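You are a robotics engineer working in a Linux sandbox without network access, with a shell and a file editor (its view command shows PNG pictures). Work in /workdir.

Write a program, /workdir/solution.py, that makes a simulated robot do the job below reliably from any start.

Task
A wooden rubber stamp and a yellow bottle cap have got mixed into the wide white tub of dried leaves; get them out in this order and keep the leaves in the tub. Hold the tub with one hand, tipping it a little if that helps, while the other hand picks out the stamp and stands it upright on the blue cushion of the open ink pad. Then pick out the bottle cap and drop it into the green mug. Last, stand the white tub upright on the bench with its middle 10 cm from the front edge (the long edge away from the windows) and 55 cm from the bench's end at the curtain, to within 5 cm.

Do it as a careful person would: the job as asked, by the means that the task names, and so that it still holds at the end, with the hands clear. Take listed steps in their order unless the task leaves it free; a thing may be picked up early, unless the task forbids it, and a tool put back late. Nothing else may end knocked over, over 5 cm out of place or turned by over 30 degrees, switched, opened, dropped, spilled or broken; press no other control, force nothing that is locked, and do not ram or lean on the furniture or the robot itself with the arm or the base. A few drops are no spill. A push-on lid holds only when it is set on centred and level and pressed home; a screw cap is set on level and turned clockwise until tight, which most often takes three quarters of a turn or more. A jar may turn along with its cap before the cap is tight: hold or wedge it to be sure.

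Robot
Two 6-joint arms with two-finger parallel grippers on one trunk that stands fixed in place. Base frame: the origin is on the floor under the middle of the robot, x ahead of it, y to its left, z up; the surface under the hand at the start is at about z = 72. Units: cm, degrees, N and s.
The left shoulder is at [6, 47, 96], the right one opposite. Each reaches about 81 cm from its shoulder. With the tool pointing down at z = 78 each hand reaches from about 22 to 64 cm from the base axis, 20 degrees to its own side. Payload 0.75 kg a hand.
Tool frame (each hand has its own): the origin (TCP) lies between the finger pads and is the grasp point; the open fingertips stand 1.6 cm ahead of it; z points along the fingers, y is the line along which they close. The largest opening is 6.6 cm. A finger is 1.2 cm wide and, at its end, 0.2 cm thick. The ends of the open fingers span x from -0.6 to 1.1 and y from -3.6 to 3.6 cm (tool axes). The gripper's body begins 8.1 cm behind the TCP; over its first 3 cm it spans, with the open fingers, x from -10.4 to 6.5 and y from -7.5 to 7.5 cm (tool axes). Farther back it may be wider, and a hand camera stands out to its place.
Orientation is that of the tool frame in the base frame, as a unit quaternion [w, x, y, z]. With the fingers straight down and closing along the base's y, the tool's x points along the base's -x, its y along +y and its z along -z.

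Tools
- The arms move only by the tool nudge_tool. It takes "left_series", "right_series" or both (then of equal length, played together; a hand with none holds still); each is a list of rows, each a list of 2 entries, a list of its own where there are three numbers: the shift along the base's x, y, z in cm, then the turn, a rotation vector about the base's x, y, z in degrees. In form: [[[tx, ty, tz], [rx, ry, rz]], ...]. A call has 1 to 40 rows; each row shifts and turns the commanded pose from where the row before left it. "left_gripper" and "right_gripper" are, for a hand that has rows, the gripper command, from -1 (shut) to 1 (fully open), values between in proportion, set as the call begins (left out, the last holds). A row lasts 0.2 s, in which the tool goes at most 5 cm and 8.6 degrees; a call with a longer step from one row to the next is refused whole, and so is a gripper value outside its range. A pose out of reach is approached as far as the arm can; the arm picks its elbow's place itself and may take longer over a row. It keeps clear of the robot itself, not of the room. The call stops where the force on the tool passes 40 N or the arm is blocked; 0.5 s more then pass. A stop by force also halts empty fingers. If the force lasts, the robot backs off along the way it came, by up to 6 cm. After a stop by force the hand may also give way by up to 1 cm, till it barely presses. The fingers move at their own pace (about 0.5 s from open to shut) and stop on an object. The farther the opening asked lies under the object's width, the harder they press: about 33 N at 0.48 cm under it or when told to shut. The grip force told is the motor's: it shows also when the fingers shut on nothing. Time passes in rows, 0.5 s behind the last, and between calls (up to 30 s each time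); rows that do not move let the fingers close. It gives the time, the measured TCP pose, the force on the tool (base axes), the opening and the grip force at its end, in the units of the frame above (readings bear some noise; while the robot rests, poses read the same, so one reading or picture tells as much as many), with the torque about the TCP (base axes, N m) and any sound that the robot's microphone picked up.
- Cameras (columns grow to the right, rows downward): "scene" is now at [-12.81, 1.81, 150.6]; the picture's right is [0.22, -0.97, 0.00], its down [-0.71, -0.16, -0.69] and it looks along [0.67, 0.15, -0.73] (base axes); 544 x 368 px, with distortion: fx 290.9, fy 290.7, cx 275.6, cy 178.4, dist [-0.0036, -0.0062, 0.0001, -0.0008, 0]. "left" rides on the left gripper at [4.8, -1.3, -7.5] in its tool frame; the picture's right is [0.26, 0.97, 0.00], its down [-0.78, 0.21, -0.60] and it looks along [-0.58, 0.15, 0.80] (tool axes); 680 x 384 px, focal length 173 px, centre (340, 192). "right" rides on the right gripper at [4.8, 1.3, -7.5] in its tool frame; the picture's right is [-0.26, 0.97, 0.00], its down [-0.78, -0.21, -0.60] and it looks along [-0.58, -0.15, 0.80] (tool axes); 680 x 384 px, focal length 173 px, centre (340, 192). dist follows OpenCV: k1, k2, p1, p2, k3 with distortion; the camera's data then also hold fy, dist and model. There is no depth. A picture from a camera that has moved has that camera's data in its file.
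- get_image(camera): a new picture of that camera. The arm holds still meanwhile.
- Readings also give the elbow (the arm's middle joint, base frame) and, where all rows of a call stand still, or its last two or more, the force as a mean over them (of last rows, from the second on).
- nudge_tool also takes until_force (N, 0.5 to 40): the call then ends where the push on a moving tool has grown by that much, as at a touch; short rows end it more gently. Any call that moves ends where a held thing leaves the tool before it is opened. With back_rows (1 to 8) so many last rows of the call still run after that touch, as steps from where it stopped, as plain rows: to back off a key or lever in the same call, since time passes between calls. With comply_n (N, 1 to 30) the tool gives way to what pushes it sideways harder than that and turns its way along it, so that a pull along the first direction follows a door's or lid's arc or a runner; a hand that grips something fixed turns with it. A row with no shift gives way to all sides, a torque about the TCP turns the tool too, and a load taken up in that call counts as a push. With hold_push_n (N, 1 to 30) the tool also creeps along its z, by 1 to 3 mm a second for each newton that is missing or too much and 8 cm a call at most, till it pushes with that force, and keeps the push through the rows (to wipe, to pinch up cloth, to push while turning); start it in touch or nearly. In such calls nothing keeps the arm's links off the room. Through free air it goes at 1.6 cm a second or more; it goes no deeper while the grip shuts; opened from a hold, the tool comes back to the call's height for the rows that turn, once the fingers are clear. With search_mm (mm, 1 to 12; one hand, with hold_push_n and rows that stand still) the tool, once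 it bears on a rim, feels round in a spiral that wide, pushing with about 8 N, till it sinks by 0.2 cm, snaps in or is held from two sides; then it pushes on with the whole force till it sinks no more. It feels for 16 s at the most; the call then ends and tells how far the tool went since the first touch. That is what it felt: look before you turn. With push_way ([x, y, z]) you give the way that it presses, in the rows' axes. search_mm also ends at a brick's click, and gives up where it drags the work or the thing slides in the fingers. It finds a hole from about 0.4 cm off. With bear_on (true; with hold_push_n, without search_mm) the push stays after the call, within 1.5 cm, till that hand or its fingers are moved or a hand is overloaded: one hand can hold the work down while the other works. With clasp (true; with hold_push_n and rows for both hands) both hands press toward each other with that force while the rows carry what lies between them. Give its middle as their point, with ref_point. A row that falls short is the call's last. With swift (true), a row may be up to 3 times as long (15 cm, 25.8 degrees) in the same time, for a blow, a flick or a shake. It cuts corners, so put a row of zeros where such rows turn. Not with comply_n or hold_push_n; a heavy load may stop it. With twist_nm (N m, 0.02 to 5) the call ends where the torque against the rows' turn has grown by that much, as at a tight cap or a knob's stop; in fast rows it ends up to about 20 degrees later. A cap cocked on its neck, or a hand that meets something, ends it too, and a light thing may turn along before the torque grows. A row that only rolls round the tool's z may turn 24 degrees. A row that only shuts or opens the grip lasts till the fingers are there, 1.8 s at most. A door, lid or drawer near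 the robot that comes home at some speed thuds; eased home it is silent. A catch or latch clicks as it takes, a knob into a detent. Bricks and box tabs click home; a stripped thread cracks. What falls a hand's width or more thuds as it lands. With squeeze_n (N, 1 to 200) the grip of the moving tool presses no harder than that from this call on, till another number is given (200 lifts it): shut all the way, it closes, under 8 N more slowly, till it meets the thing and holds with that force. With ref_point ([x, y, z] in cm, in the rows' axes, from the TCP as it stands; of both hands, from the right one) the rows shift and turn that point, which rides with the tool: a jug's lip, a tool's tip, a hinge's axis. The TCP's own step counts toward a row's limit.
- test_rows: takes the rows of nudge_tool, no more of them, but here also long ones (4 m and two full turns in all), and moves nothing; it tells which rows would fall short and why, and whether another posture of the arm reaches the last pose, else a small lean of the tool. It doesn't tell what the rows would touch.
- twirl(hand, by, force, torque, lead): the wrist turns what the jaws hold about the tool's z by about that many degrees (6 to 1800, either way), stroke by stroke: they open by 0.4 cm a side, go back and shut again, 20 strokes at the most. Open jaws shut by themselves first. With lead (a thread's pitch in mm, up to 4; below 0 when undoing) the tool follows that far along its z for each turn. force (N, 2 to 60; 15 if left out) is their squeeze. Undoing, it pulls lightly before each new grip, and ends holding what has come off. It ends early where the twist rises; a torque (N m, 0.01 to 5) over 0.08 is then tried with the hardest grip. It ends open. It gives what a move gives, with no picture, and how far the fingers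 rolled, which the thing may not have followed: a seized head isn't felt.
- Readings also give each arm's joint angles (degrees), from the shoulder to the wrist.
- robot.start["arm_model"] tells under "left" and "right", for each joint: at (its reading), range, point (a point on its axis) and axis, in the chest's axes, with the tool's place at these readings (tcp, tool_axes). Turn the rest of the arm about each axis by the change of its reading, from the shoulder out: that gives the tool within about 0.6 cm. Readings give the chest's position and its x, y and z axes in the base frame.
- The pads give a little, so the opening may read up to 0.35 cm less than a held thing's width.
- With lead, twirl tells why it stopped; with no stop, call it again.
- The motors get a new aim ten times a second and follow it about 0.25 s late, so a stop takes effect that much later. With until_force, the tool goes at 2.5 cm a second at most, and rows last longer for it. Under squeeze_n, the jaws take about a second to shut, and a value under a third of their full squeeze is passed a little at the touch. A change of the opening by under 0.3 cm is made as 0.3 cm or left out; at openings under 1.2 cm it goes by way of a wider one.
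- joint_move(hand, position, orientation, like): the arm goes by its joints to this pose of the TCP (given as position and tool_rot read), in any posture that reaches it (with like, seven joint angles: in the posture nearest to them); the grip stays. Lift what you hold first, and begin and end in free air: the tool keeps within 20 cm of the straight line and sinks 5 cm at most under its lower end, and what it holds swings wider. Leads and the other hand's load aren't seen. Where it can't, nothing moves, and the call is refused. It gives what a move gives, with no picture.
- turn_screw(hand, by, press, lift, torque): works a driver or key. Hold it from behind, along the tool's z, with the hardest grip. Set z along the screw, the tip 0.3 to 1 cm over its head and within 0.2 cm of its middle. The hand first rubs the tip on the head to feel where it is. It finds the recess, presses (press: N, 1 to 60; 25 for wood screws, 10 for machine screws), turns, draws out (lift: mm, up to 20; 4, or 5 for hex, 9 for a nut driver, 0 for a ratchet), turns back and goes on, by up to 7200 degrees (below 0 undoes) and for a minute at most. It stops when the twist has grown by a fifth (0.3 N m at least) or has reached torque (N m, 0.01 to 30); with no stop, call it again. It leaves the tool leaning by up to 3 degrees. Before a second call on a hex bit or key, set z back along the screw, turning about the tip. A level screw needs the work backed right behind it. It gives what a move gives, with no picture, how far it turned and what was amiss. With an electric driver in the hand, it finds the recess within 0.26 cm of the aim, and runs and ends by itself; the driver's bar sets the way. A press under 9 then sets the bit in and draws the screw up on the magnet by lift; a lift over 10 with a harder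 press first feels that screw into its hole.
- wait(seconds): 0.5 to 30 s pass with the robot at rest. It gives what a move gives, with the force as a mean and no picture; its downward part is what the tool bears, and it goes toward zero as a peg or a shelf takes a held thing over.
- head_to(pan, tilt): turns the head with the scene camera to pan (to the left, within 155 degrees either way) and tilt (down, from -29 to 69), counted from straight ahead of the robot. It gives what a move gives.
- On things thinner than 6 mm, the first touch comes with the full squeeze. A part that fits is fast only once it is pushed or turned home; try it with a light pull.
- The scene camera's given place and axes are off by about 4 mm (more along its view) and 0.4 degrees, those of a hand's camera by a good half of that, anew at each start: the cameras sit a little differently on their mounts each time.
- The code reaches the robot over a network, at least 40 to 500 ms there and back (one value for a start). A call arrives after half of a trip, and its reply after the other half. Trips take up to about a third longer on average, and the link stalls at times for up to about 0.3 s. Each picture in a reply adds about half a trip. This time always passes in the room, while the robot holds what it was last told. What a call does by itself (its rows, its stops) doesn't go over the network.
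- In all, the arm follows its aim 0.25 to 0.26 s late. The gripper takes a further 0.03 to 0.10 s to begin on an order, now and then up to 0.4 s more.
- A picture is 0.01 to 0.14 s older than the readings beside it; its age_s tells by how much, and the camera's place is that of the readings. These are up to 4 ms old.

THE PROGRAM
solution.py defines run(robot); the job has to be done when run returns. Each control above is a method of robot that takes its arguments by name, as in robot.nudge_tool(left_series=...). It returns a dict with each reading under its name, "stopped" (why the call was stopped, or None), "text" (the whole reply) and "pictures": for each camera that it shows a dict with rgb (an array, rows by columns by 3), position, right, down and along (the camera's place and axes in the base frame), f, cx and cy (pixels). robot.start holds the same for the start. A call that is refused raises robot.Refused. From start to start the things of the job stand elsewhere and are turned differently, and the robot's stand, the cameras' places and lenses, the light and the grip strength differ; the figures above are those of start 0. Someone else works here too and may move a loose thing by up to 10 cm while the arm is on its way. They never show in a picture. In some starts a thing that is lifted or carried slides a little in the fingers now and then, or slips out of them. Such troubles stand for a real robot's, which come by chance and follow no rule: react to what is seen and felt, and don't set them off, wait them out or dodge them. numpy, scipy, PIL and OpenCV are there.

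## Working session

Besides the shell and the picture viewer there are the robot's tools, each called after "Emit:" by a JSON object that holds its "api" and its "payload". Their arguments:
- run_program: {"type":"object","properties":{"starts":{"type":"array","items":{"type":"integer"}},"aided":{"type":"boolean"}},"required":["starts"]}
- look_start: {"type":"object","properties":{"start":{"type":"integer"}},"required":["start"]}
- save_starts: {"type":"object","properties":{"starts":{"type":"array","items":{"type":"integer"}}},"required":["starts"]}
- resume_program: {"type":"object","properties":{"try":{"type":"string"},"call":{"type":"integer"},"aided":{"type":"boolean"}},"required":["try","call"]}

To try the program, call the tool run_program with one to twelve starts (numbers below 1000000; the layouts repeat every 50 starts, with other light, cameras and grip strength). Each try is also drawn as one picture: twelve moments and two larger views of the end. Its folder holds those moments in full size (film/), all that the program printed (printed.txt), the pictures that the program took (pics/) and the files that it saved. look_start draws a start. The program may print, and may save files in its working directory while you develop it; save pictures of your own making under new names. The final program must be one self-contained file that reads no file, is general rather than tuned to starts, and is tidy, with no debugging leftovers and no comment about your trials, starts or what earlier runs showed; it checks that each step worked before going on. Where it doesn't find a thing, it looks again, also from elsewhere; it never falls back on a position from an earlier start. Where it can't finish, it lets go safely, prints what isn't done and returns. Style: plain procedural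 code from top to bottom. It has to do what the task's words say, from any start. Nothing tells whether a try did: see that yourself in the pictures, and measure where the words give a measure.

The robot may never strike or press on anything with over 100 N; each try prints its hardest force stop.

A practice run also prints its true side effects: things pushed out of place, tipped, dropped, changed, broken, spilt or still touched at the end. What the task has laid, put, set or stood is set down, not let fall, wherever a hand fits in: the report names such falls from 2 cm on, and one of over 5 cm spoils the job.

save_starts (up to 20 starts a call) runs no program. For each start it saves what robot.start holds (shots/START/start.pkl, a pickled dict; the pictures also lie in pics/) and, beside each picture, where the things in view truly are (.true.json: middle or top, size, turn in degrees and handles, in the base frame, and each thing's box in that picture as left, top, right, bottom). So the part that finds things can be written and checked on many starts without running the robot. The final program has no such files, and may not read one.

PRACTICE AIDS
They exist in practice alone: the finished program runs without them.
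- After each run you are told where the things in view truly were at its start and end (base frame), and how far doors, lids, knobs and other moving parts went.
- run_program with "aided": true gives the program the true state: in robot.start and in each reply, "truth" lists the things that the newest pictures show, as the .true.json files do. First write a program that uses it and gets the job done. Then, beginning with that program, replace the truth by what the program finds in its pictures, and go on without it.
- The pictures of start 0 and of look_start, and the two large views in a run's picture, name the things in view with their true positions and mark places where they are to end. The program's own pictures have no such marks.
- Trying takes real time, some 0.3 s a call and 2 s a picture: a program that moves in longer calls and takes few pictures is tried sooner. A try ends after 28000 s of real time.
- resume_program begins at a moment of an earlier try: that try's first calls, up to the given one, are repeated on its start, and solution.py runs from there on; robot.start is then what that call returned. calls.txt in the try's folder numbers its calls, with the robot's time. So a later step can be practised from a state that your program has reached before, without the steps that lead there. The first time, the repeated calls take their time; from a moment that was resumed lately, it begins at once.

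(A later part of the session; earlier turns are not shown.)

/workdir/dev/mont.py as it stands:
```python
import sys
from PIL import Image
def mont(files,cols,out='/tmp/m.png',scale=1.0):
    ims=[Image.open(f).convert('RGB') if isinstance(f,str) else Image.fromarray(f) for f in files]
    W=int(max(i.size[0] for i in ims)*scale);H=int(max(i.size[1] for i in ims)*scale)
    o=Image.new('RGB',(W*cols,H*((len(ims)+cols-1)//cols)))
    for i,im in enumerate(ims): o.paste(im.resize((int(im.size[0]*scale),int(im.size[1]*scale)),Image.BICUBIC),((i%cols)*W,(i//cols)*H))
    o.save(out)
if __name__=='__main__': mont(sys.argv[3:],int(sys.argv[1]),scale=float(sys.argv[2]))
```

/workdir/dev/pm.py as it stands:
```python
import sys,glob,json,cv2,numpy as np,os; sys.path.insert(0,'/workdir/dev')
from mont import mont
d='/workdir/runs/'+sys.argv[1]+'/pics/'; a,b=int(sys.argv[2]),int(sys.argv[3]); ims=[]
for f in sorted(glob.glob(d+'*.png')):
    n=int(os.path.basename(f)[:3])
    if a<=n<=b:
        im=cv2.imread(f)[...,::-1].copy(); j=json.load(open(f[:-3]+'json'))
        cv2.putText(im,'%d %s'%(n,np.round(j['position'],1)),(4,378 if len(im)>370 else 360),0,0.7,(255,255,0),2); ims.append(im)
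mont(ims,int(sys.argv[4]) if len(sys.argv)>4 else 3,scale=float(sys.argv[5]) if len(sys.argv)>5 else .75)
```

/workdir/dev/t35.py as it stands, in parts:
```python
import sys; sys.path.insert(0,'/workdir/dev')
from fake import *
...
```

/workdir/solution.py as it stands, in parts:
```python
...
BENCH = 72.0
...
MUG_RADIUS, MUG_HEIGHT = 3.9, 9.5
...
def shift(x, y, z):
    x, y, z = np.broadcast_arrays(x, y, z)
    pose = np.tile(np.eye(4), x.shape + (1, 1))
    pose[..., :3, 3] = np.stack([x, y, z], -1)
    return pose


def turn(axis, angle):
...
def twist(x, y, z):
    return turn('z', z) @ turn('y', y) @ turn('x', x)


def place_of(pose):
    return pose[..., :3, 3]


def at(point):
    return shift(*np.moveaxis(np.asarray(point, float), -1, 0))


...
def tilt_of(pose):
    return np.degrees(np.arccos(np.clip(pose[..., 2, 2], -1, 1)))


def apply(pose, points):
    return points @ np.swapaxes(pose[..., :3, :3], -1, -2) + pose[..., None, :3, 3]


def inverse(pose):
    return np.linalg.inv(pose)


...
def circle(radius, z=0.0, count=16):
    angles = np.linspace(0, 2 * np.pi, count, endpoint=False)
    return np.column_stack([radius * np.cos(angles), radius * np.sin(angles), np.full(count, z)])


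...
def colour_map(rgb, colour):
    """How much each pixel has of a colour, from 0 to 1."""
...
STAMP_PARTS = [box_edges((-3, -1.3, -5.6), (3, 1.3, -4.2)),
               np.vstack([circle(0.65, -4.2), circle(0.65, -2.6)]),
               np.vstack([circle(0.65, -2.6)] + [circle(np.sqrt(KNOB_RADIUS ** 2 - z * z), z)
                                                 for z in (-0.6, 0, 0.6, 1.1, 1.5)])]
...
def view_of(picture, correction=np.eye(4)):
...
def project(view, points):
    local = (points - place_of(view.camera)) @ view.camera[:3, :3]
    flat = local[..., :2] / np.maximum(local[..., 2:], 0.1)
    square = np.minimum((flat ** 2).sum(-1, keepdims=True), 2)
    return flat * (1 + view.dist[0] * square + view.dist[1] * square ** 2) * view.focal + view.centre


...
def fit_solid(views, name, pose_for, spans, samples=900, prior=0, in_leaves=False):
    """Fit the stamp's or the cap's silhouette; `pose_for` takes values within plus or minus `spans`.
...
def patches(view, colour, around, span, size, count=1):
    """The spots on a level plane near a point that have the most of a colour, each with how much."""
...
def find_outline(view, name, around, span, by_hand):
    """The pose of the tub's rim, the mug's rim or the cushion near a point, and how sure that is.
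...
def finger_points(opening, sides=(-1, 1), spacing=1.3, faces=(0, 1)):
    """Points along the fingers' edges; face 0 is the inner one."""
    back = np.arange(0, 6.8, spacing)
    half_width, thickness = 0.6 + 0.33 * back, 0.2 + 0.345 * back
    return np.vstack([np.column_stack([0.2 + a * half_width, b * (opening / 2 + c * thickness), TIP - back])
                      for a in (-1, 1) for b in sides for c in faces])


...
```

View /workdir/runs/049_start93/film.png

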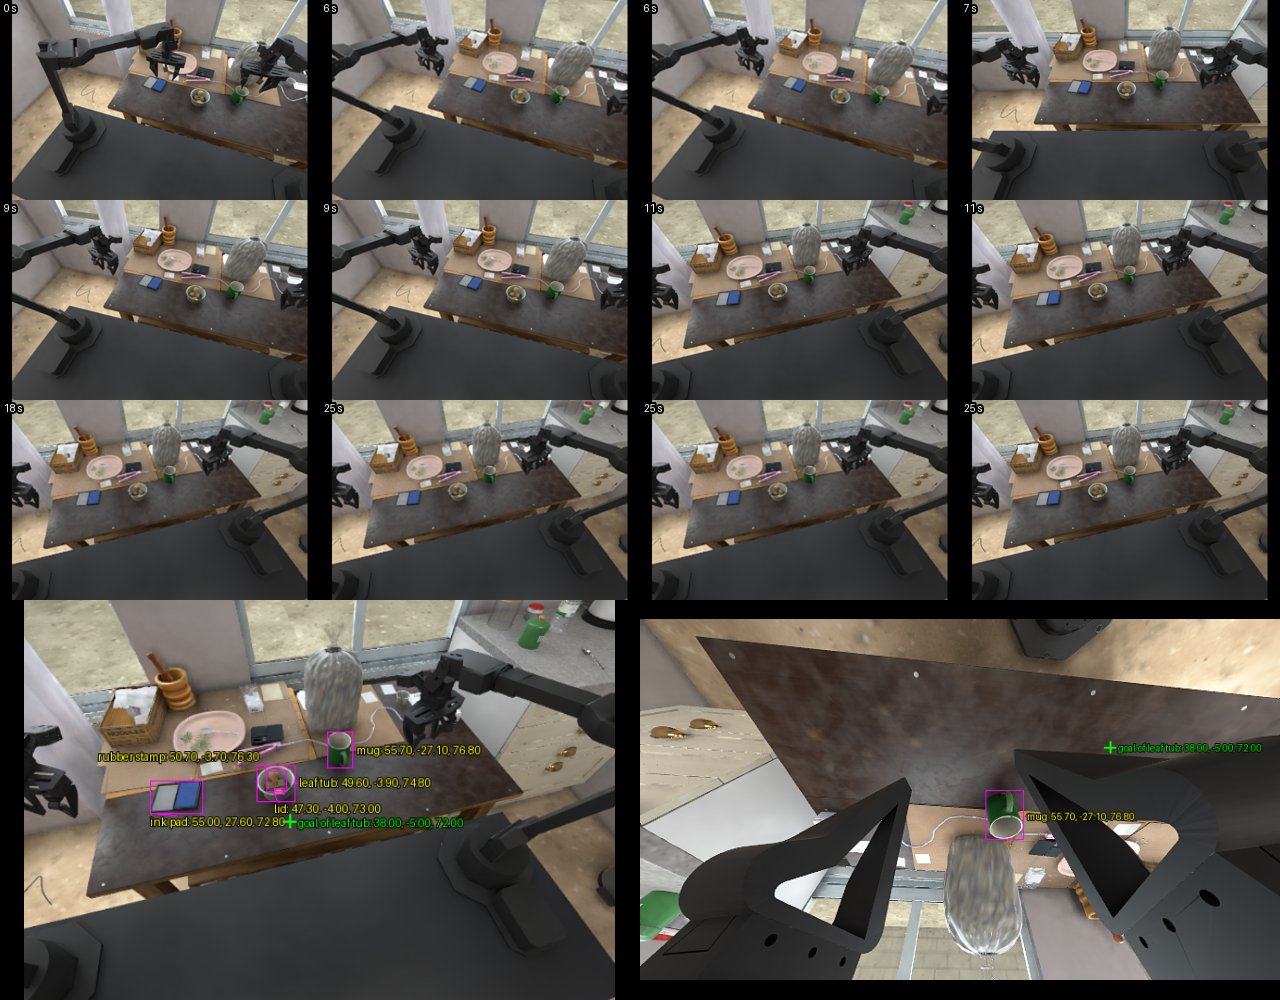

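```bash
cd /workdir && cat > dev/t40.py <<'EOF'
import sys,json,cv2,numpy as np; sys.path.insert(0,'/workdir/dev'); sys.path.insert(0,'/workdir')
from solution import *
from mont import mont
def load(f):
    j=json.load(open(f[:-3]+'json')); j['rgb']=cv2.imread(f)[...,::-1].copy(); return view_of(j)
ims=[]
for n in ['005_scene','007_scene','009_scene','011_left','015_right']:
    v=load('runs/049_start93/pics/%s.png'%n)
    print(n, patches(v,'green',np.array([41,0,BENCH+3.5]),(24,53),2.5))
    pose,share=find_outline(v,'mug',np.array((41,0)),(21,50),'scene' not in n)
    print('  ',place_of(pose).round(1),round(share,2))
    true=np.array([55.7+1.7,-27.1,81.5])
    p=project(v,true); x,y=p.astype(int)
    im=cv2.resize(cv2.getRectSubPix(v.rgb,(70,70),(float(x),float(y))),None,fx=6,fy=6,interpolation=cv2.INTER_CUBIC)
    for q in project(v,apply(pose,circle(MUG_RADIUS,count=24))):
        cv2.circle(im,tuple(((q-(x,y)+35)*6).astype(int).tolist()),2,(255,0,0),-1)
    ims.append(im)
mont(ims,3,scale=1)
EOF
python dev/t40.py
```

```text
005_scene [(array([ 57.5 , -25.75,  75.5 ]), np.float32(0.7909604))]
   [ 59.3 -26.5  81.5] 0.51
007_scene [(array([ 57.  , -25.25,  75.5 ]), np.float32(0.7872846))]
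   [ 58.2 -26.   81.5] 0.41
009_scene [(array([ 57.75, -26.  ,  75.5 ]), np.float32(0.78211284))]
   [ 59.7 -26.9  81.5] 0.48
011_left [(array([ 17. , -53. ,  75.5]), np.float32(0.0))]
   [41.   0.  81.5] 0
015_right [(array([ 58.25, -26.5 ,  75.5 ]), np.float32(0.025830906))]
   [41.   0.  81.5] 0
```

View /tmp/m.png

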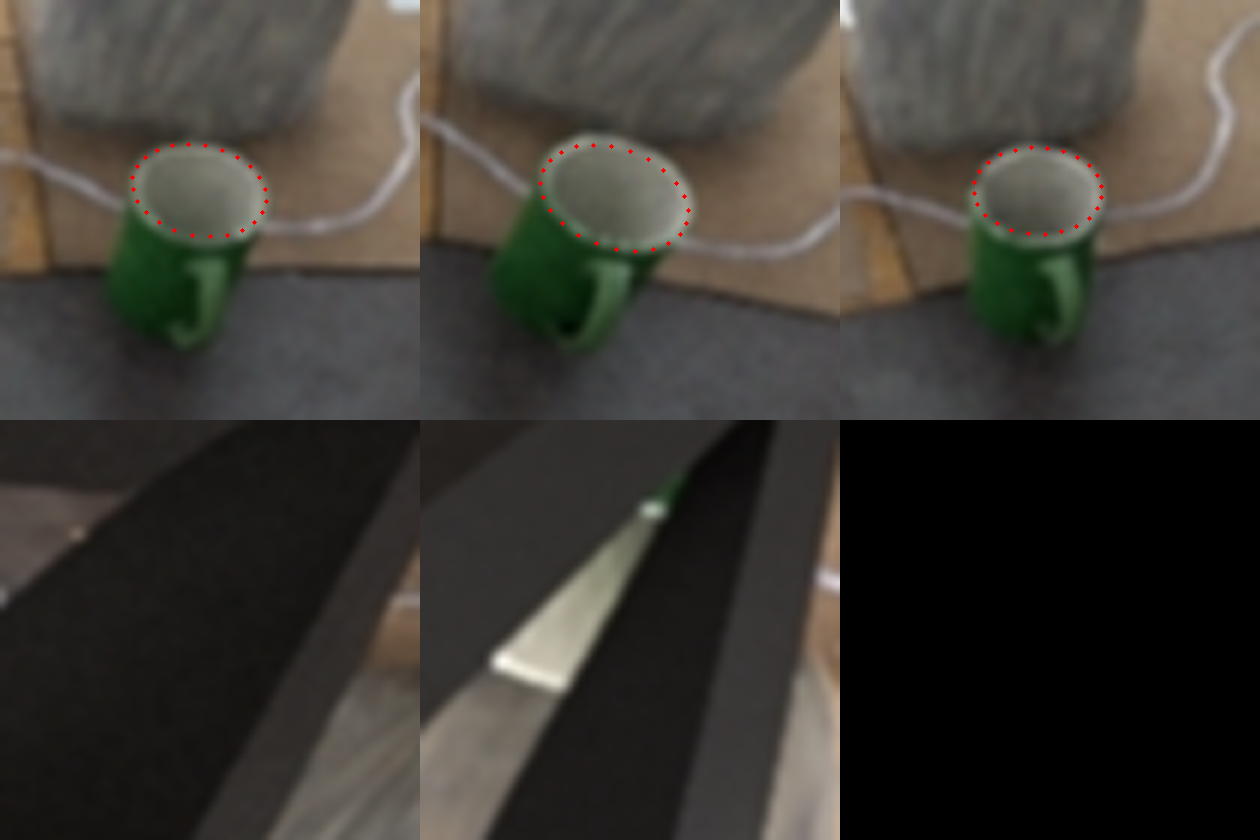

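```bash
cd /workdir && ls runs/049_start96/pics | grep png | tr '\n' ' ' && python dev/pm.py 049_start96 207 243 3 0.62
```

```text
000_left.png 000_right.png 000_scene.png 005_scene.png 010_left.png 012_left.png 017_scene.png 021_right.png 023_right.png 047_scene.png 051_left.png 056_scene.png 061_right.png 064_right.png 081_left.png 083_left.png 095_left.png 098_left.png 101_left.png 104_left.png 116_left.png 123_right.png 128_scene.png 132_left.png 134_left.png 157_scene.png 160_right.png 165_scene.png 169_left.png 171_left.png 187_right.png 189_right.png 200_right.png 202_right.png 204_right.png 213_right.png 217_scene.png 219_scene.png 222_left.png 224_left.png 242_scene.png 244_scene.png 247_left.png 250_left.png 252_left.png 258_left.png 261_left.png 262_scene.png 263_left.png 266_left.png 267_scene.png 268_left.png 270_left.png 272_left.png 274_left.png 277_left.png 280_left.png 284_left.png 287_left.png 291_left.png 293_left.png 298_left.png 301_left.png 
```

View /tmp/m.png

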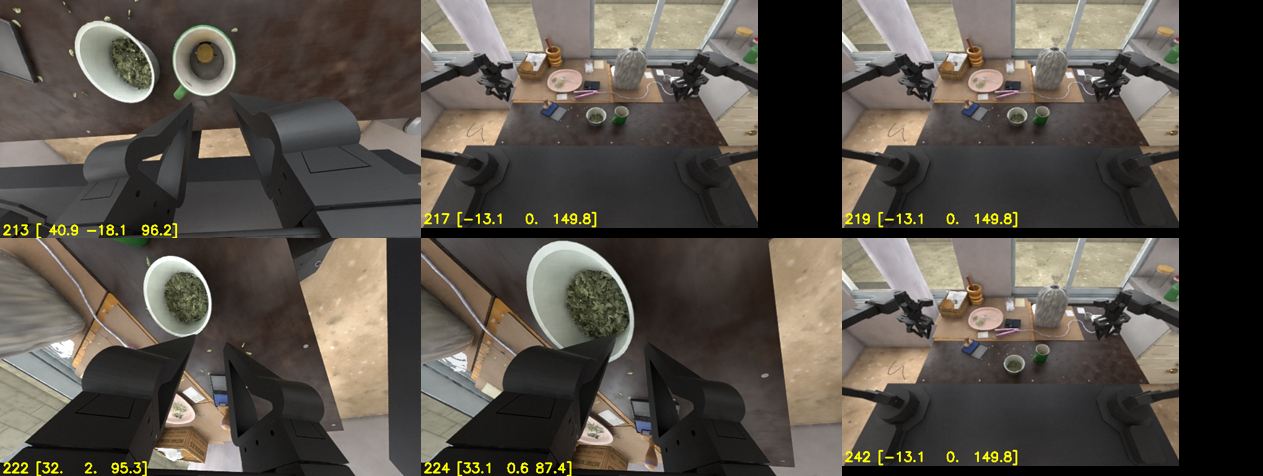

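```bash
cd /workdir && python dev/pm.py 049_start96 245 275 3 0.62
```

```text
(no output)
```

View /tmp/m.png

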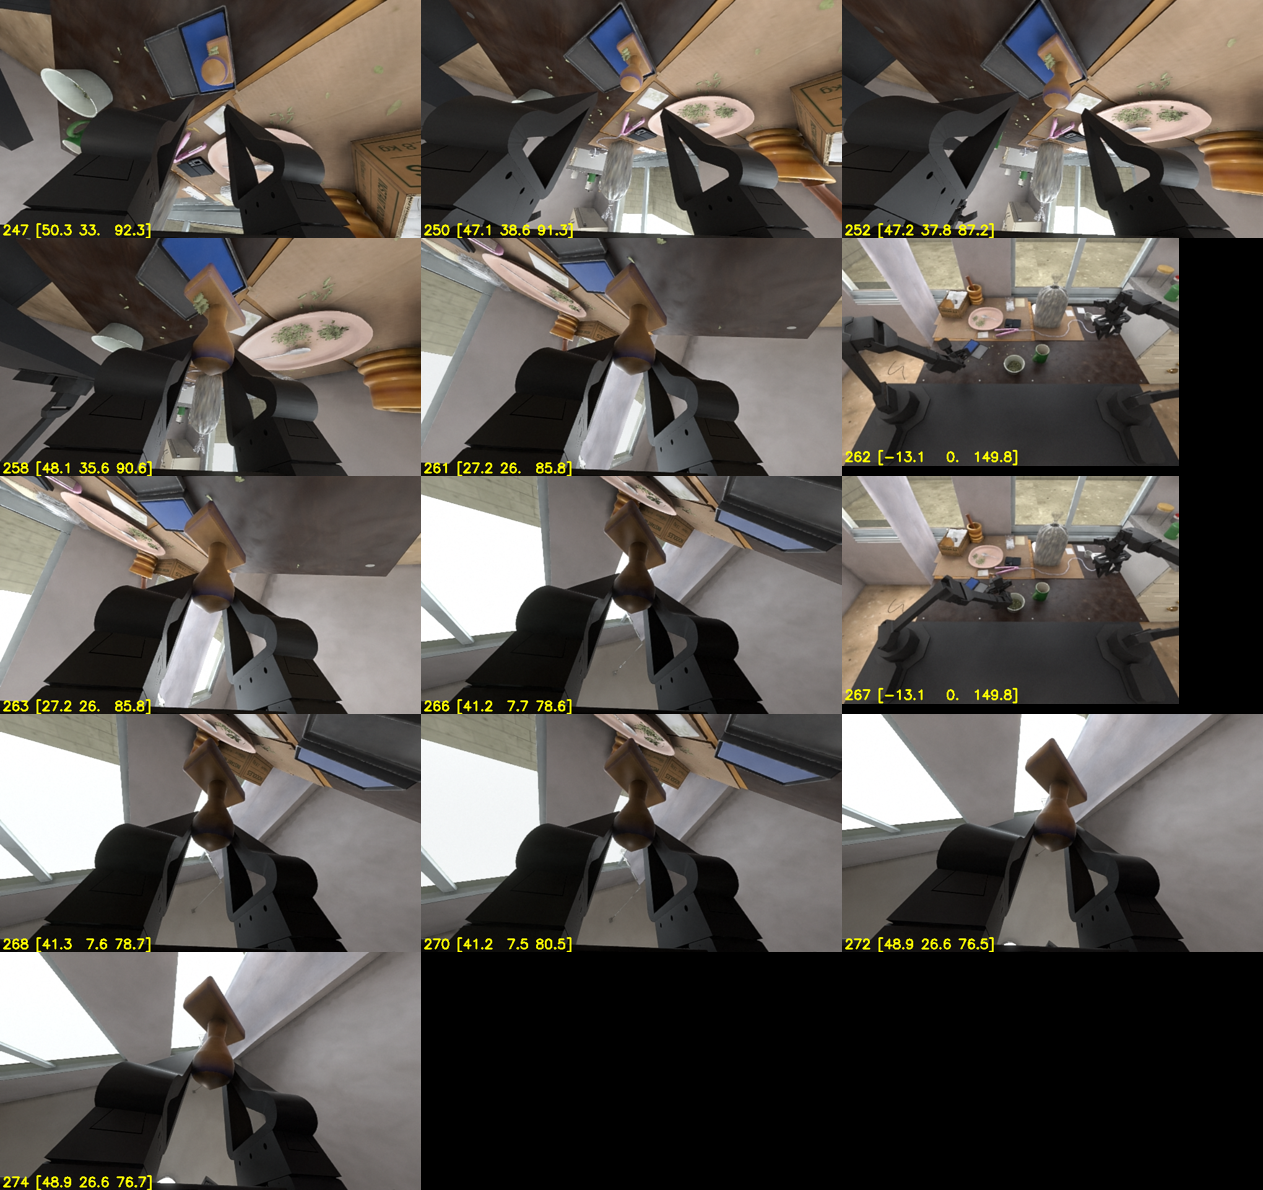

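```bash
cd /workdir && python dev/pm.py 049_start96 81 124 3 0.62
```

```text
(no output)
```

View /tmp/m.png

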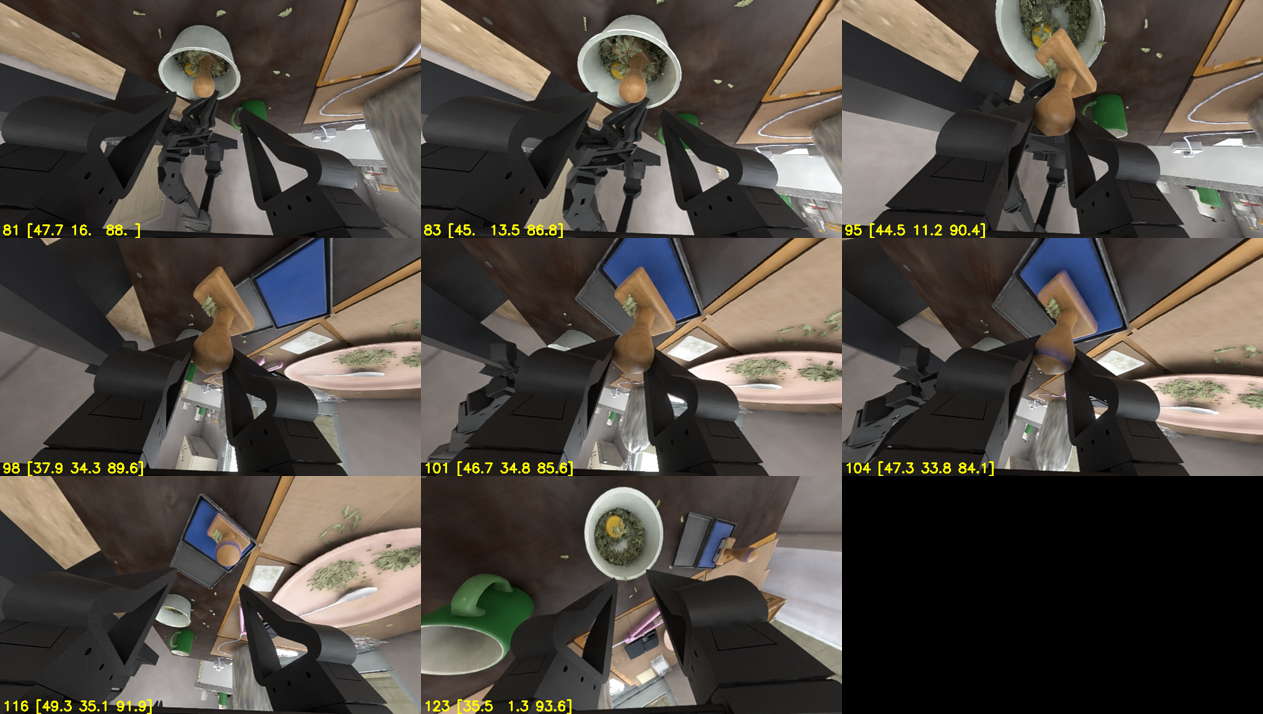

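```bash
cd /workdir && python dev/pm.py 049_start96 5 65 3 0.62; sed -n 68,100p runs/049_start96/calls.txt; ls runs/049_start96; cat runs/049_start96/pics/104_left.json; cat src/70_debug.py
```

```text
68 144.2 s nudge_tool
69 145.5 s nudge_tool
70 147.0 s nudge_tool
71 149.7 s nudge_tool
72 157.0 s nudge_tool
73 158.5 s wait
74 165.6 s nudge_tool
75 166.0 s get_image
76 169.9 s nudge_tool
77 171.2 s nudge_tool
78 171.5 s get_image
79 174.3 s nudge_tool
80 174.7 s get_image
81 176.9 s nudge_tool
82 178.2 s nudge_tool
83 178.6 s get_image
84 181.5 s nudge_tool
85 183.5 s nudge_tool
86 186.0 s nudge_tool
87 188.1 s nudge_tool
88 189.6 s nudge_tool
89 191.4 s nudge_tool
90 198.9 s nudge_tool
91 200.2 s nudge_tool
92 202.5 s nudge_tool
93 202.9 s get_image
94 208.8 s nudge_tool
95 210.1 s nudge_tool
96 215.4 s nudge_tool
97 216.7 s nudge_tool
98 218.2 s nudge_tool
99 218.6 s get_image
100 229.0 s nudge_tool
calls.txt
film
film.png
pics
printed.txt
solution.py
{"position": [47.32, 33.78, 84.09], "right": [0.8845, 0.3309, -0.3288], "down": [0.4452, -0.3881, 0.8069], "along": [0.1395, -0.8602, -0.4906], "f": 172.9, "cx": 340.0, "cy": 192.0, "age_s": 0.051}#D{
import pickle
def fmt(a):
    if isinstance(a, (np.ndarray, list, tuple)):
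        return '[' + ' '.join(fmt(v) for v in a) + ']'
    if isinstance(a, (float, np.floating)):
        return '%.2f' % a if abs(a) < 10 else '%.1f' % a
    if isinstance(a, SimpleNamespace):
        return ' '.join(k + '=' + fmt(v) for k, v in vars(a).items())
    return str(a)
LINES = []
def note(job, *a, level=1):
    LINES.append('%5.1f ' % job.state['time_s'] + ' '.join(fmt(v) for v in a))
def draw(job, view, sets, label, hull=False):
    again = job.drawn and job.drawn[-1][0] == len(job.pictures)
    im = job.drawn.pop()[1] if again else view.rgb.copy()
    for pts in sets:
        u = np.int32(np.clip(project(view, pts), -999, 1999) * 16)
        if hull:
            cv2.polylines(im, [cv2.convexHull(u)], True, (0, 255, 255), 1, cv2.LINE_AA, 4)
        else:
            for p in u: cv2.circle(im, (int(p[0]), int(p[1])), 12, (255, 0, 0), -1, cv2.LINE_AA, 4)
    cv2.putText(im, '%d %s' % (len(job.pictures) - 1, label), (4, 355 if again else 378 if len(im) > 370 else 364), 0, 0.7, (255, 255, 0), 2)
    job.drawn.append((len(job.pictures), im))
def see_only(job, cam):
    draw(job, take_view(job, cam), [], cam)
SABOTAGE = False
MISPLACE = False
def misplace(job):
    first = not hasattr(job, 'misplaced'); job.misplaced = True
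    return shift(2.8 * job.rng.choice([-1, 1]) * first * MISPLACE, 0, 0)
def setup_debug(job):
    job.rng = np.random.default_rng(int(abs(job.state['left_position'][0] * 1000 + job.state['right_position'][2] * 77000)))
    job.drop_at = {'left': job.rng.uniform(3, 75), 'right': job.rng.uniform(3, 22)} if SABOTAGE else {}
def sabotage(job, hand, rows):
    if hand not in job.drop_at or not len(job.load[hand]): return False
    n = int(job.drop_at[hand]); job.drop_at[hand] -= len(rows)
    if n >= len(rows): return False
    del job.drop_at[hand]
    job.robot.nudge_tool(**{hand + '_series': rows[:max(n, 1)]})
    job.state = job.robot.nudge_tool(**{hand + '_series': [[[0, 0, 0], [0, 0, 0]]] * 3, hand + '_gripper': 0.4})
    set_fingers(job, hand, 0)
    note(job, 'SABOTAGE', hand, place_of(pose_now(job, hand)))
    job.aim[hand] = joints_read(job, hand)
    return True
def dump(job):
    open('log.txt', 'w').write('\n'.join(LINES) + '\n')
    pickle.dump(dict(pictures=job.pictures, drawn=job.drawn), open('log.pkl', 'wb'))
    print('time', job.state['time_s'], 'pictures', len(job.pictures))
#D}
```

View /tmp/m.png

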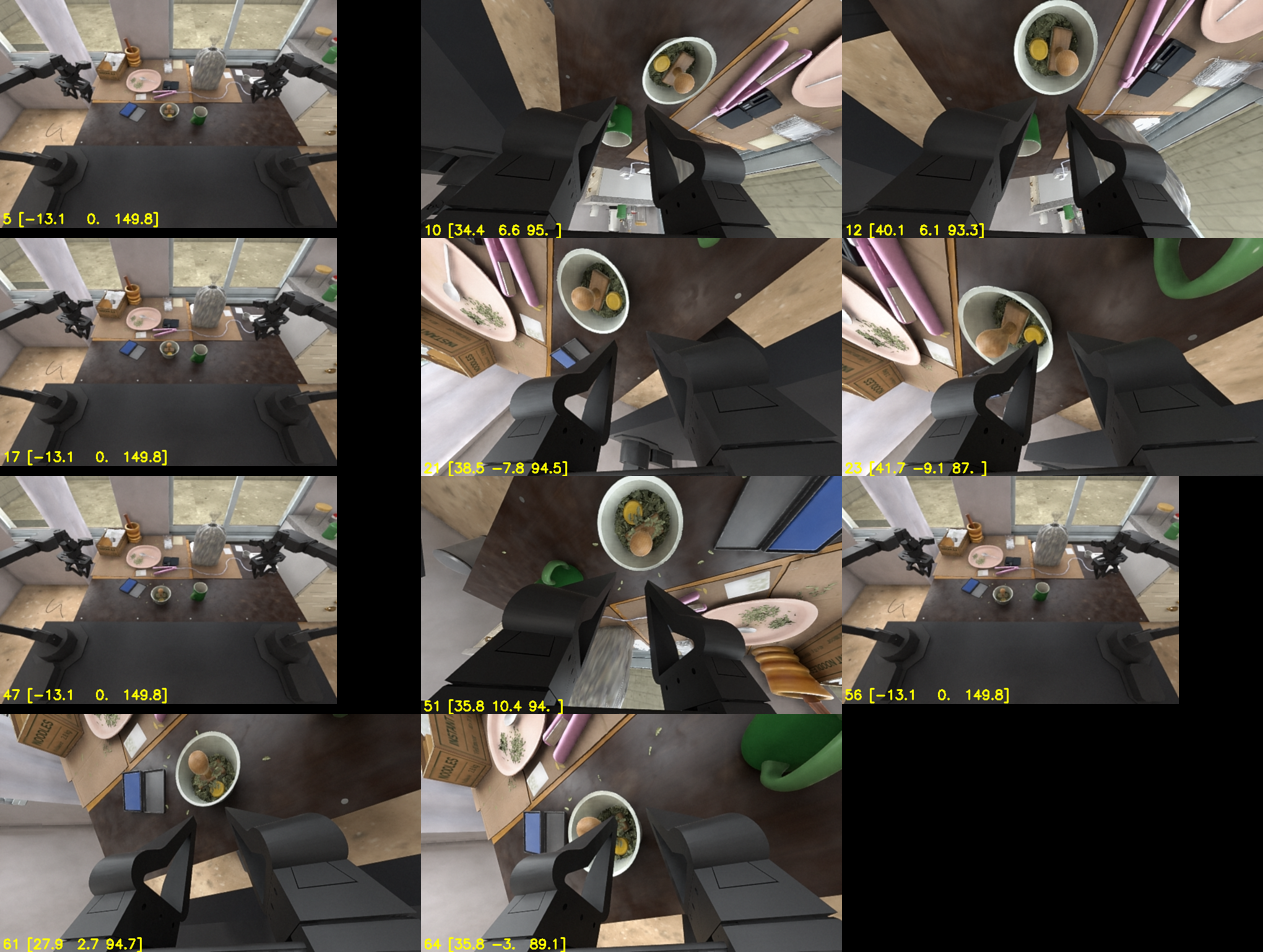

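```bash
cd /workdir && cat > dev/t41.py <<'EOF'
import sys,json,cv2,numpy as np; sys.path.insert(0,'/workdir/dev'); sys.path.insert(0,'/workdir')
from solution import *
import solution as S
from mont import mont
D='runs/049_start96/pics/'
def load(f):
    j=json.load(open(f[:-3]+'json')); j['rgb']=cv2.imread(f)[...,::-1].copy(); return view_of(j)
eye=at((4.8,-1.3,-7.5)); eye[:3,:3]=np.column_stack([[0.26,0.97,0],[-0.78,0.21,-0.6],[-0.58,0.15,0.8]])
u,_,vt=np.linalg.svd(eye[:3,:3]); eye[:3,:3]=u@vt
def prep(n):
    v=load(D+'%03d_left.png'%n); tool=v.camera@inverse(eye)
    v.fingers=[apply(inverse(v.camera)@tool,finger_points(3.0,[s])) for s in (-1,1)]
    return v,tool
ims=[]
def show(v,pose,label):
    im=v.rgb.copy(); m=(colour_map(v.rgb,'wood')*255).astype(np.uint8); m=np.dstack([m]*3)
    for i in (im,m):
        for part in STAMP_PARTS:
            cv2.polylines(i,[cv2.convexHull(np.int32(project(v,apply(pose,part))*16))],True,(0,255,255),1,cv2.LINE_AA,4)
    o=np.hstack([im[0:260,220:460],m[0:260,220:460]]); cv2.putText(o,label,(4,250),0,0.6,(255,255,0),2); ims.append(o)
def inhand(n,grasp,spun=20):
    view,tool=prep(n)
    def pose_for(x, y, z, swing, spin):
        return tool @ shift(x, y, z) @ turn('y', swing) @ inverse(grasp) @ turn('z', spin)
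    rough = fit_solid([view], 'stamp', pose_for, (1.2, 0.3, 1.2, 40, spun), 2500, prior=25).pose
    fit = fit_solid([view], 'stamp', lambda x, y, z, *angles: rough @ shift(x, y, z) @ twist(*angles),(0.5, 0.5, 0.5, 12, 12, 12), prior=25)
    g=inverse(fit.pose)@tool
    print(n,'share %.2f score %.0f'%(fit.share,fit.score),'knob in tool',place_of(inverse(g)).round(2),'axis',inverse(g)[:3,2].round(2),'tilt %.1f'%tilt_of(fit.pose),'foot',place_of(fit.pose@shift(0,0,-6.2)).round(1),'tool',place_of(tool).round(1))
    show(view,fit.pose,'%d %.2f'%(n,fit.share))
    return g if fit.share>.55 else grasp
if __name__=='__main__':
    v,tool=prep(95)
    g=inverse(at(place_of(tool)))@tool@shift(-0.2,0,0.3)
    g=inhand(95,g,90)
    for n in (98,101,104): g=inhand(n,g)
    v,tool=prep(258)
    g=inverse(at(place_of(tool))@turn('z',-30))@tool@shift(-0.2,0,0.3)
    g=inhand(258,g,90)
    for n in (263,268): g=inhand(n,g)
    mont(ims,3,scale=.9)
EOF
python dev/t41.py
```

```text
95 share 0.91 score 950 knob in tool [ 0.39  0.17 -0.67] axis [-0.51 -0.12 -0.85] tilt 7.2 foot [40.2  4.6 80.8] tool [39.2  5.  86.6]
98 share 0.89 score 933 knob in tool [ 0.42  0.14 -0.82] axis [-0.49 -0.13 -0.86] tilt 1.8 foot [39.6 27.  79.9] tool [39.4 26.4 85.6]
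101 share 0.85 score 739 knob in tool [ 1.14  0.14 -2.05] axis [-0.31 -0.15 -0.94] tilt 11.9 foot [48.4 27.7 76.5] tool [48.1 27.  81.4]
104 share 0.73 score 493 knob in tool [ 1.02  0.16 -1.94] axis [-0.27 -0.15 -0.95] tilt 11.0 foot [48.3 26.9 74.4] tool [48.4 26.3 79.3]
258 share 0.67 score 823 knob in tool [ 0.03  0.22 -1.79] axis [-0.95 -0.1  -0.31] tilt 43.3 foot [50.6 33.3 83.3] tool [50.8 28.1 86.3]
263 share 0.68 score 956 knob in tool [-1.54 -0.45 -1.56] axis [-0.86 -0.1   0.5 ] tilt 67.0 foot [28.9 28.7 84.7] tool [34.1 31.8 84.9]
268 share 0.36 score -110 knob in tool [ 0.08 -0.2  -1.49] axis [-0.97 -0.2  -0.12] tilt 9.5 foot [46.3 12.7 77.2] tool [46.9 12.7 83.4]
```

View /tmp/m.png

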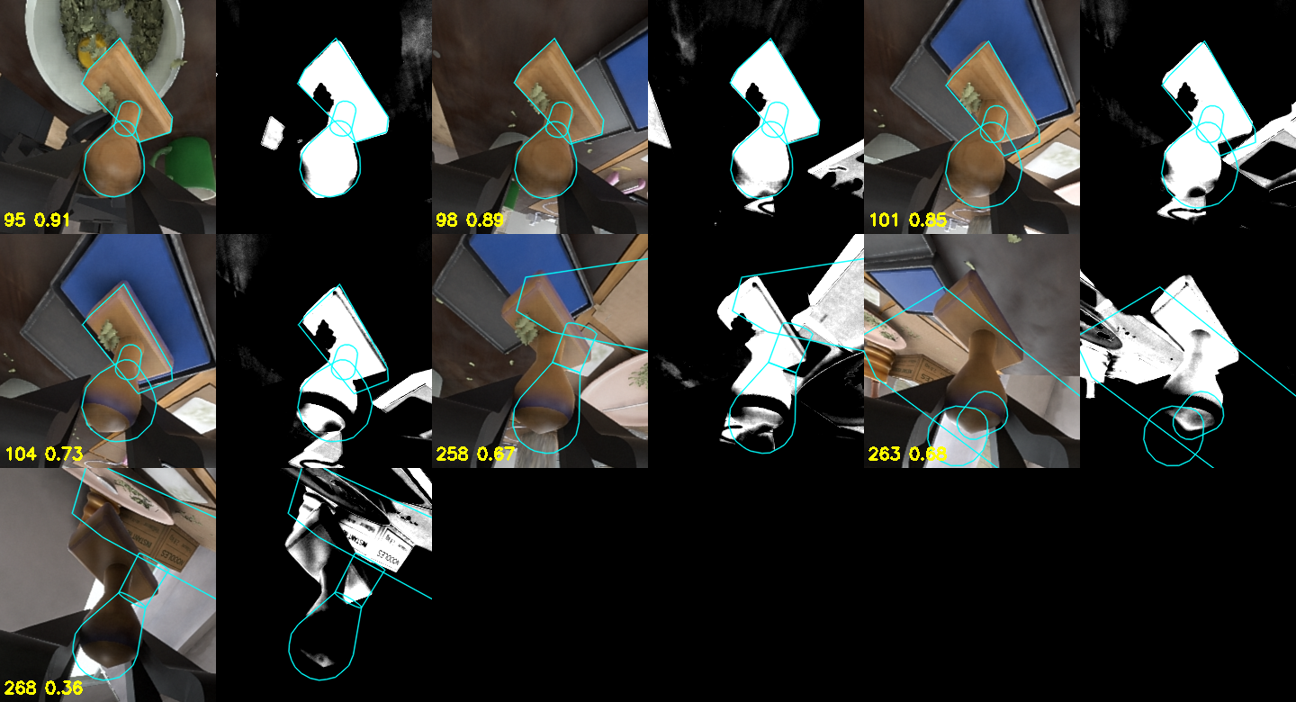

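```bash
cd /workdir && grep -n "silhouette(" src/*.py && grep -n "def grasp_in_hand" -A 26 src/60_task.py && cat dev/ed.py && ls shots | tr '\n' ' ' && ls shots/0 shots/0/pics 2>/dev/null; ls runs | tail -45 | tr '\n' ' '; head -c 900 shots/0/pics/000_scene.true.json; sed -n 1,25p dev/t32.py
```

```text
src/20_vision.py:145:def silhouette(view, parts):
src/20_vision.py:169:    hidden = silhouette(near, [project(near, apply(view.camera, finger)) for finger in view.fingers])
src/20_vision.py:190:        return (silhouette(near, each) for each in zip(*[project(near, part) for part in corners]))
src/20_vision.py:263:    body = silhouette(green, [project(green, apply(mug, MUG_BODY))])
147:def grasp_in_hand(job, hand, grasp, spun=20):
148-    """Measure how the stamp hangs in the hand; gives the tool's pose in the stamp's frame.
149-
150-    `spun` tells how far the stamp may have turned about its own axis.
151-    """
152-    tool, view = pose_now(job, hand), take_view(job, hand)
153-
154-    def pose_for(x, y, z, swing, spin):
155-        return tool @ shift(x, y, z) @ turn('y', swing) @ inverse(grasp) @ turn('z', spin)
156-
157-    rough = fit_solid([view], 'stamp', pose_for, (1.2, 0.3, 1.2, 40, spun), 2500, prior=25).pose
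158-    fit = fit_solid([view], 'stamp', lambda x, y, z, *angles: rough @ shift(x, y, z) @ twist(*angles),
159-                    (0.5, 0.5, 0.5, 12, 12, 12), prior=25)
160-    note(job, '   in hand', place_of(inverse(tool) @ fit.pose @ grasp), rotation_between(np.eye(4), grasp @ inverse(tool) @ fit.pose), fit.share, 'width', opening_of(job, hand))  #D
161-    draw(job, view, [apply(fit.pose, part) for part in STAMP_PARTS], 'in hand', True)  #D
162-    if fit.share > 0.55:
163-        grasp = inverse(fit.pose) @ tool
164-        job.load[hand] = apply(inverse(grasp), STAMP_POINTS)
165-    return grasp
166-
167-
168-def stand_stamp(job, hand, grasp):
169-    """Lift the stamp, tip the leaves off it, take it to the cushion, set it down and let go."""
170-    among_leaves = in_tub(job, job.stamp)
171-    job.stamp, job.load[hand] = None, apply(inverse(grasp), STAMP_POINTS)
172-    move(job, hand, shift(0, 0, STAMP_LIFT + 0.5) @ pose_now(job, hand), pace=1.2, tolerance=0.7)
173-    if among_leaves and holds(job, hand):
import glob
def sub(old, new):
    hits=[f for f in glob.glob('/workdir/src/*.py') if old in open(f).read()]
    assert len(hits)==1, (hits, old)
    s=open(hits[0]).read(); assert s.count(old)==1,('twice',old)
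    s=s.replace(old,new); open(hits[0],'w').write(s)
def func(name, new):
    """replace a whole top-level function"""
    import re
    hits=[f for f in glob.glob('/workdir/src/*.py') if '\ndef '+name+'(' in open(f).read()]
    assert len(hits)==1,(hits,name)
    s=open(hits[0]).read(); a=s.index('\ndef '+name+'(')+1
    m=re.search(r'\n\n\n(?=\S)',s[a:]); b=a+m.start()+1 if m else len(s)
    if new: s=s[:a]+new.strip('\n')+'\n'+s[b:]
    else: s=s[:a]+s[b+2:]
    open(hits[0],'w').write(s)
def before(name, new):
    sub('\ndef '+name+'(', '\n'+new.strip('\n')+'\n\n\ndef '+name+'(')
0 1 10 11 12 13 14 15 16 17 18 19 2 20 21 22 23 24 25 26 27 28 29 3 30 31 32 33 34 35 36 37 38 39 4 5 6 7 8 9 shots/0:
pics
start.pkl

shots/0/pics:
000_left.json
000_left.png
000_left.true.json
000_right.json
000_right.png
000_right.true.json
000_scene.json
000_scene.png
000_scene.true.json
038_start33 039_start33 040_start33 041_start33 042_start33 043_start34 044_start36 045_start21 045_start23 045_start33 045_start34 045_start36 045_start83 046_start12 046_start28 046_start31 046_start33 046_start39 046_start83 047_start40 047_start41 047_start42 047_start43 047_start44 047_start45 047_start46 047_start47 047_start48 047_start49 048_start10 048_start11 048_start25 048_start43 048_start45 048_start46 049_start52 049_start57 049_start64 049_start69 049_start71 049_start78 049_start84 049_start93 049_start95 049_start96 {"time_s": 0.0, "things": [{"name": "leaf tub", "centre": [49.6, 1.1, 74.8], "size": [11.8, 11.8, 5.6], "yaw": -90.0, "tilt": 0, "foot_top_z": [72.0, 77.6], "box": [301, 183, 338, 217]}, {"name": "rubber stamp", "centre": [50.6, 1.3, 76.3], "size": [6.2, 3.2, 7.8], "yaw": -89.0, "tilt": 0, "foot_top_z": [72.4, 80.2], "handles": [[50.6, 1.3, 78.5]], "box": [309, 186, 328, 207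]}, {"name": "pad", "top": [42.1, 23.4, 73.4], "size": [9.6, 5.8], "yaw": -171.0}, {"name": "lid", "centre": [47.3, 1.0, 73.0], "size": [3.2, 3.2, 1.3], "yaw": -90.0, "tilt": 0, "foot_top_z": [72.4, 73.7], "box": [313, 205, 322, 209]}, {"name": "mug", "centre": [44.0, -31.7, 76.7], "size": [11.6, 7.8, 9.5], "yaw": -92.0, "tilt": 0, "foot_top_z": [72.0, 81.5], "handles": [[43.9, -37.0, 77.5]], "box": [403, 208, 449, 247]}, {"name": "packing bench", "top": [63.5, -11.0, 72.0], "size": [130.0, 70.0], "yaw": -90.0}, {"namimport sys,json,glob,os; sys.path.insert(0,'/workdir/dev')
from fake import *
from mont import mont
import sol_dev as S
def load(f):
    j=json.load(open(f+'.json')); j['rgb']=cv2.imread(f+'.png')[...,::-1].copy(); return j
def fits(job,views,spot):
    def standing(x, y, yaw):
        x, y = spot[0] + x, spot[1] + y
        return shift(x, y, ground_under(job, x, y) + KNOB_HEIGHT) @ turn('z', yaw)
    def fallen(x, y, heading, tilt, spin, gap):
        return fallen_stamp(job, spot[0] + x, spot[1] + y, heading, tilt + 60, spin, gap + 0.3)
    return fit_solid(views,'stamp',standing,(3.5,3.5,90),1500),fit_solid(views,'stamp',fallen,(3.5,3.5,180,50,90,.3),6000)
CASES={43:((54.3,24.1),-10,28,50,[117,119,135,137,148]),46:((48.2,28.1),152,23,55,[114,117,134]),45:((48.4,23.1),49,23,55,[71,198,200,244,247])}
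if __name__=='__main__':
  ims=[]
  for s,(xy,yaw,front,end,pics) in CASES.items():
    job=SimpleNamespace(tub=shift(38,-5,77.6),pad=shift(*xy,73.4)@turn('z',yaw),front=front,end=end)
    for n in pics:
        pic=load('/workdir/runs/047_start%d/pics/%03d_left'%(s,n)); im=pic['rgb'].copy(); out=[]
        for masked in (0,1):
            v=view_of(pic); v.fingers=[apply(inverse(fake.eye) if 0 else inverse(view_of(pickle.load(open('/workdir/shots/0/start.pkl','rb'))['pictures']['left'],inverse(read_pose(SimpleNamespace(state=pickle.load(open('/workdir/shots/0/start.pkl','rb'))),'left'))).camera),finger_points(6.6,[k])) for k in (-1,1)]
            pose,share=find_outline(v,'pad',place_of(job.pad),3,True)
            pose=pose@turn('z',180*round(wrap(yaw-yaw_of(pose))/180)); 
            v.camera=at(place_of(job.pad)-place_of(pose))@v.camera
```

Emit:
{"api": "save_starts", "payload": {"starts": [40,41,42,43,44,45,46,47,48,49,143,193,243,293,146,196,121,171,221,271]}}

```text
shots/40: start.pkl, pics/000_scene.true.json, pics/000_right.true.json, pics/000_left.true.json
shots/41: start.pkl, pics/000_scene.true.json, pics/000_right.true.json, pics/000_left.true.json
shots/42: start.pkl, pics/000_scene.true.json, pics/000_right.true.json, pics/000_left.true.json
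shots/43: start.pkl, pics/000_scene.true.json, pics/000_right.true.json, pics/000_left.true.json
shots/44: start.pkl, pics/000_scene.true.json, pics/000_right.true.json, pics/000_left.true.json
shots/45: start.pkl, pics/000_scene.true.json, pics/000_right.true.json, pics/000_left.true.json
shots/46: start.pkl, pics/000_scene.true.json, pics/000_right.true.json, pics/000_left.true.json
shots/47: start.pkl, pics/000_scene.true.json, pics/000_right.true.json, pics/000_left.true.json
shots/48: start.pkl, pics/000_scene.true.json, pics/000_right.true.json, pics/000_left.true.json
shots/49: start.pkl, pics/000_scene.true.json, pics/000_right.true.json, pics/000_left.true.json
shots/143: start.pkl, pics/000_scene.true.json, pics/000_right.true.json, pics/000_left.true.json
shots/193: start.pkl, pics/000_scene.true.json, pics/000_right.true.json, pics/000_left.true.json
shots/243: start.pkl, pics/000_scene.true.json, pics/000_right.true.json, pics/000_left.true.json
shots/293: start.pkl, pics/000_scene.true.json, pics/000_right.true.json, pics/000_left.true.json
shots/146: start.pkl, pics/000_scene.true.json, pics/000_right.true.json, pics/000_left.true.json
shots/196: start.pkl, pics/000_scene.true.json, pics/000_right.true.json, pics/000_left.true.json
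shots/121: start.pkl, pics/000_scene.true.json, pics/000_right.true.json, pics/000_left.true.json
shots/171: start.pkl, pics/000_scene.true.json, pics/000_right.true.json, pics/000_left.true.json
shots/221: start.pkl, pics/000_scene.true.json, pics/000_right.true.json, pics/000_left.true.json
shots/271: start.pkl, pics/000_scene.true.json, pics/000_right.true.json, pics/000_left.true.json
```

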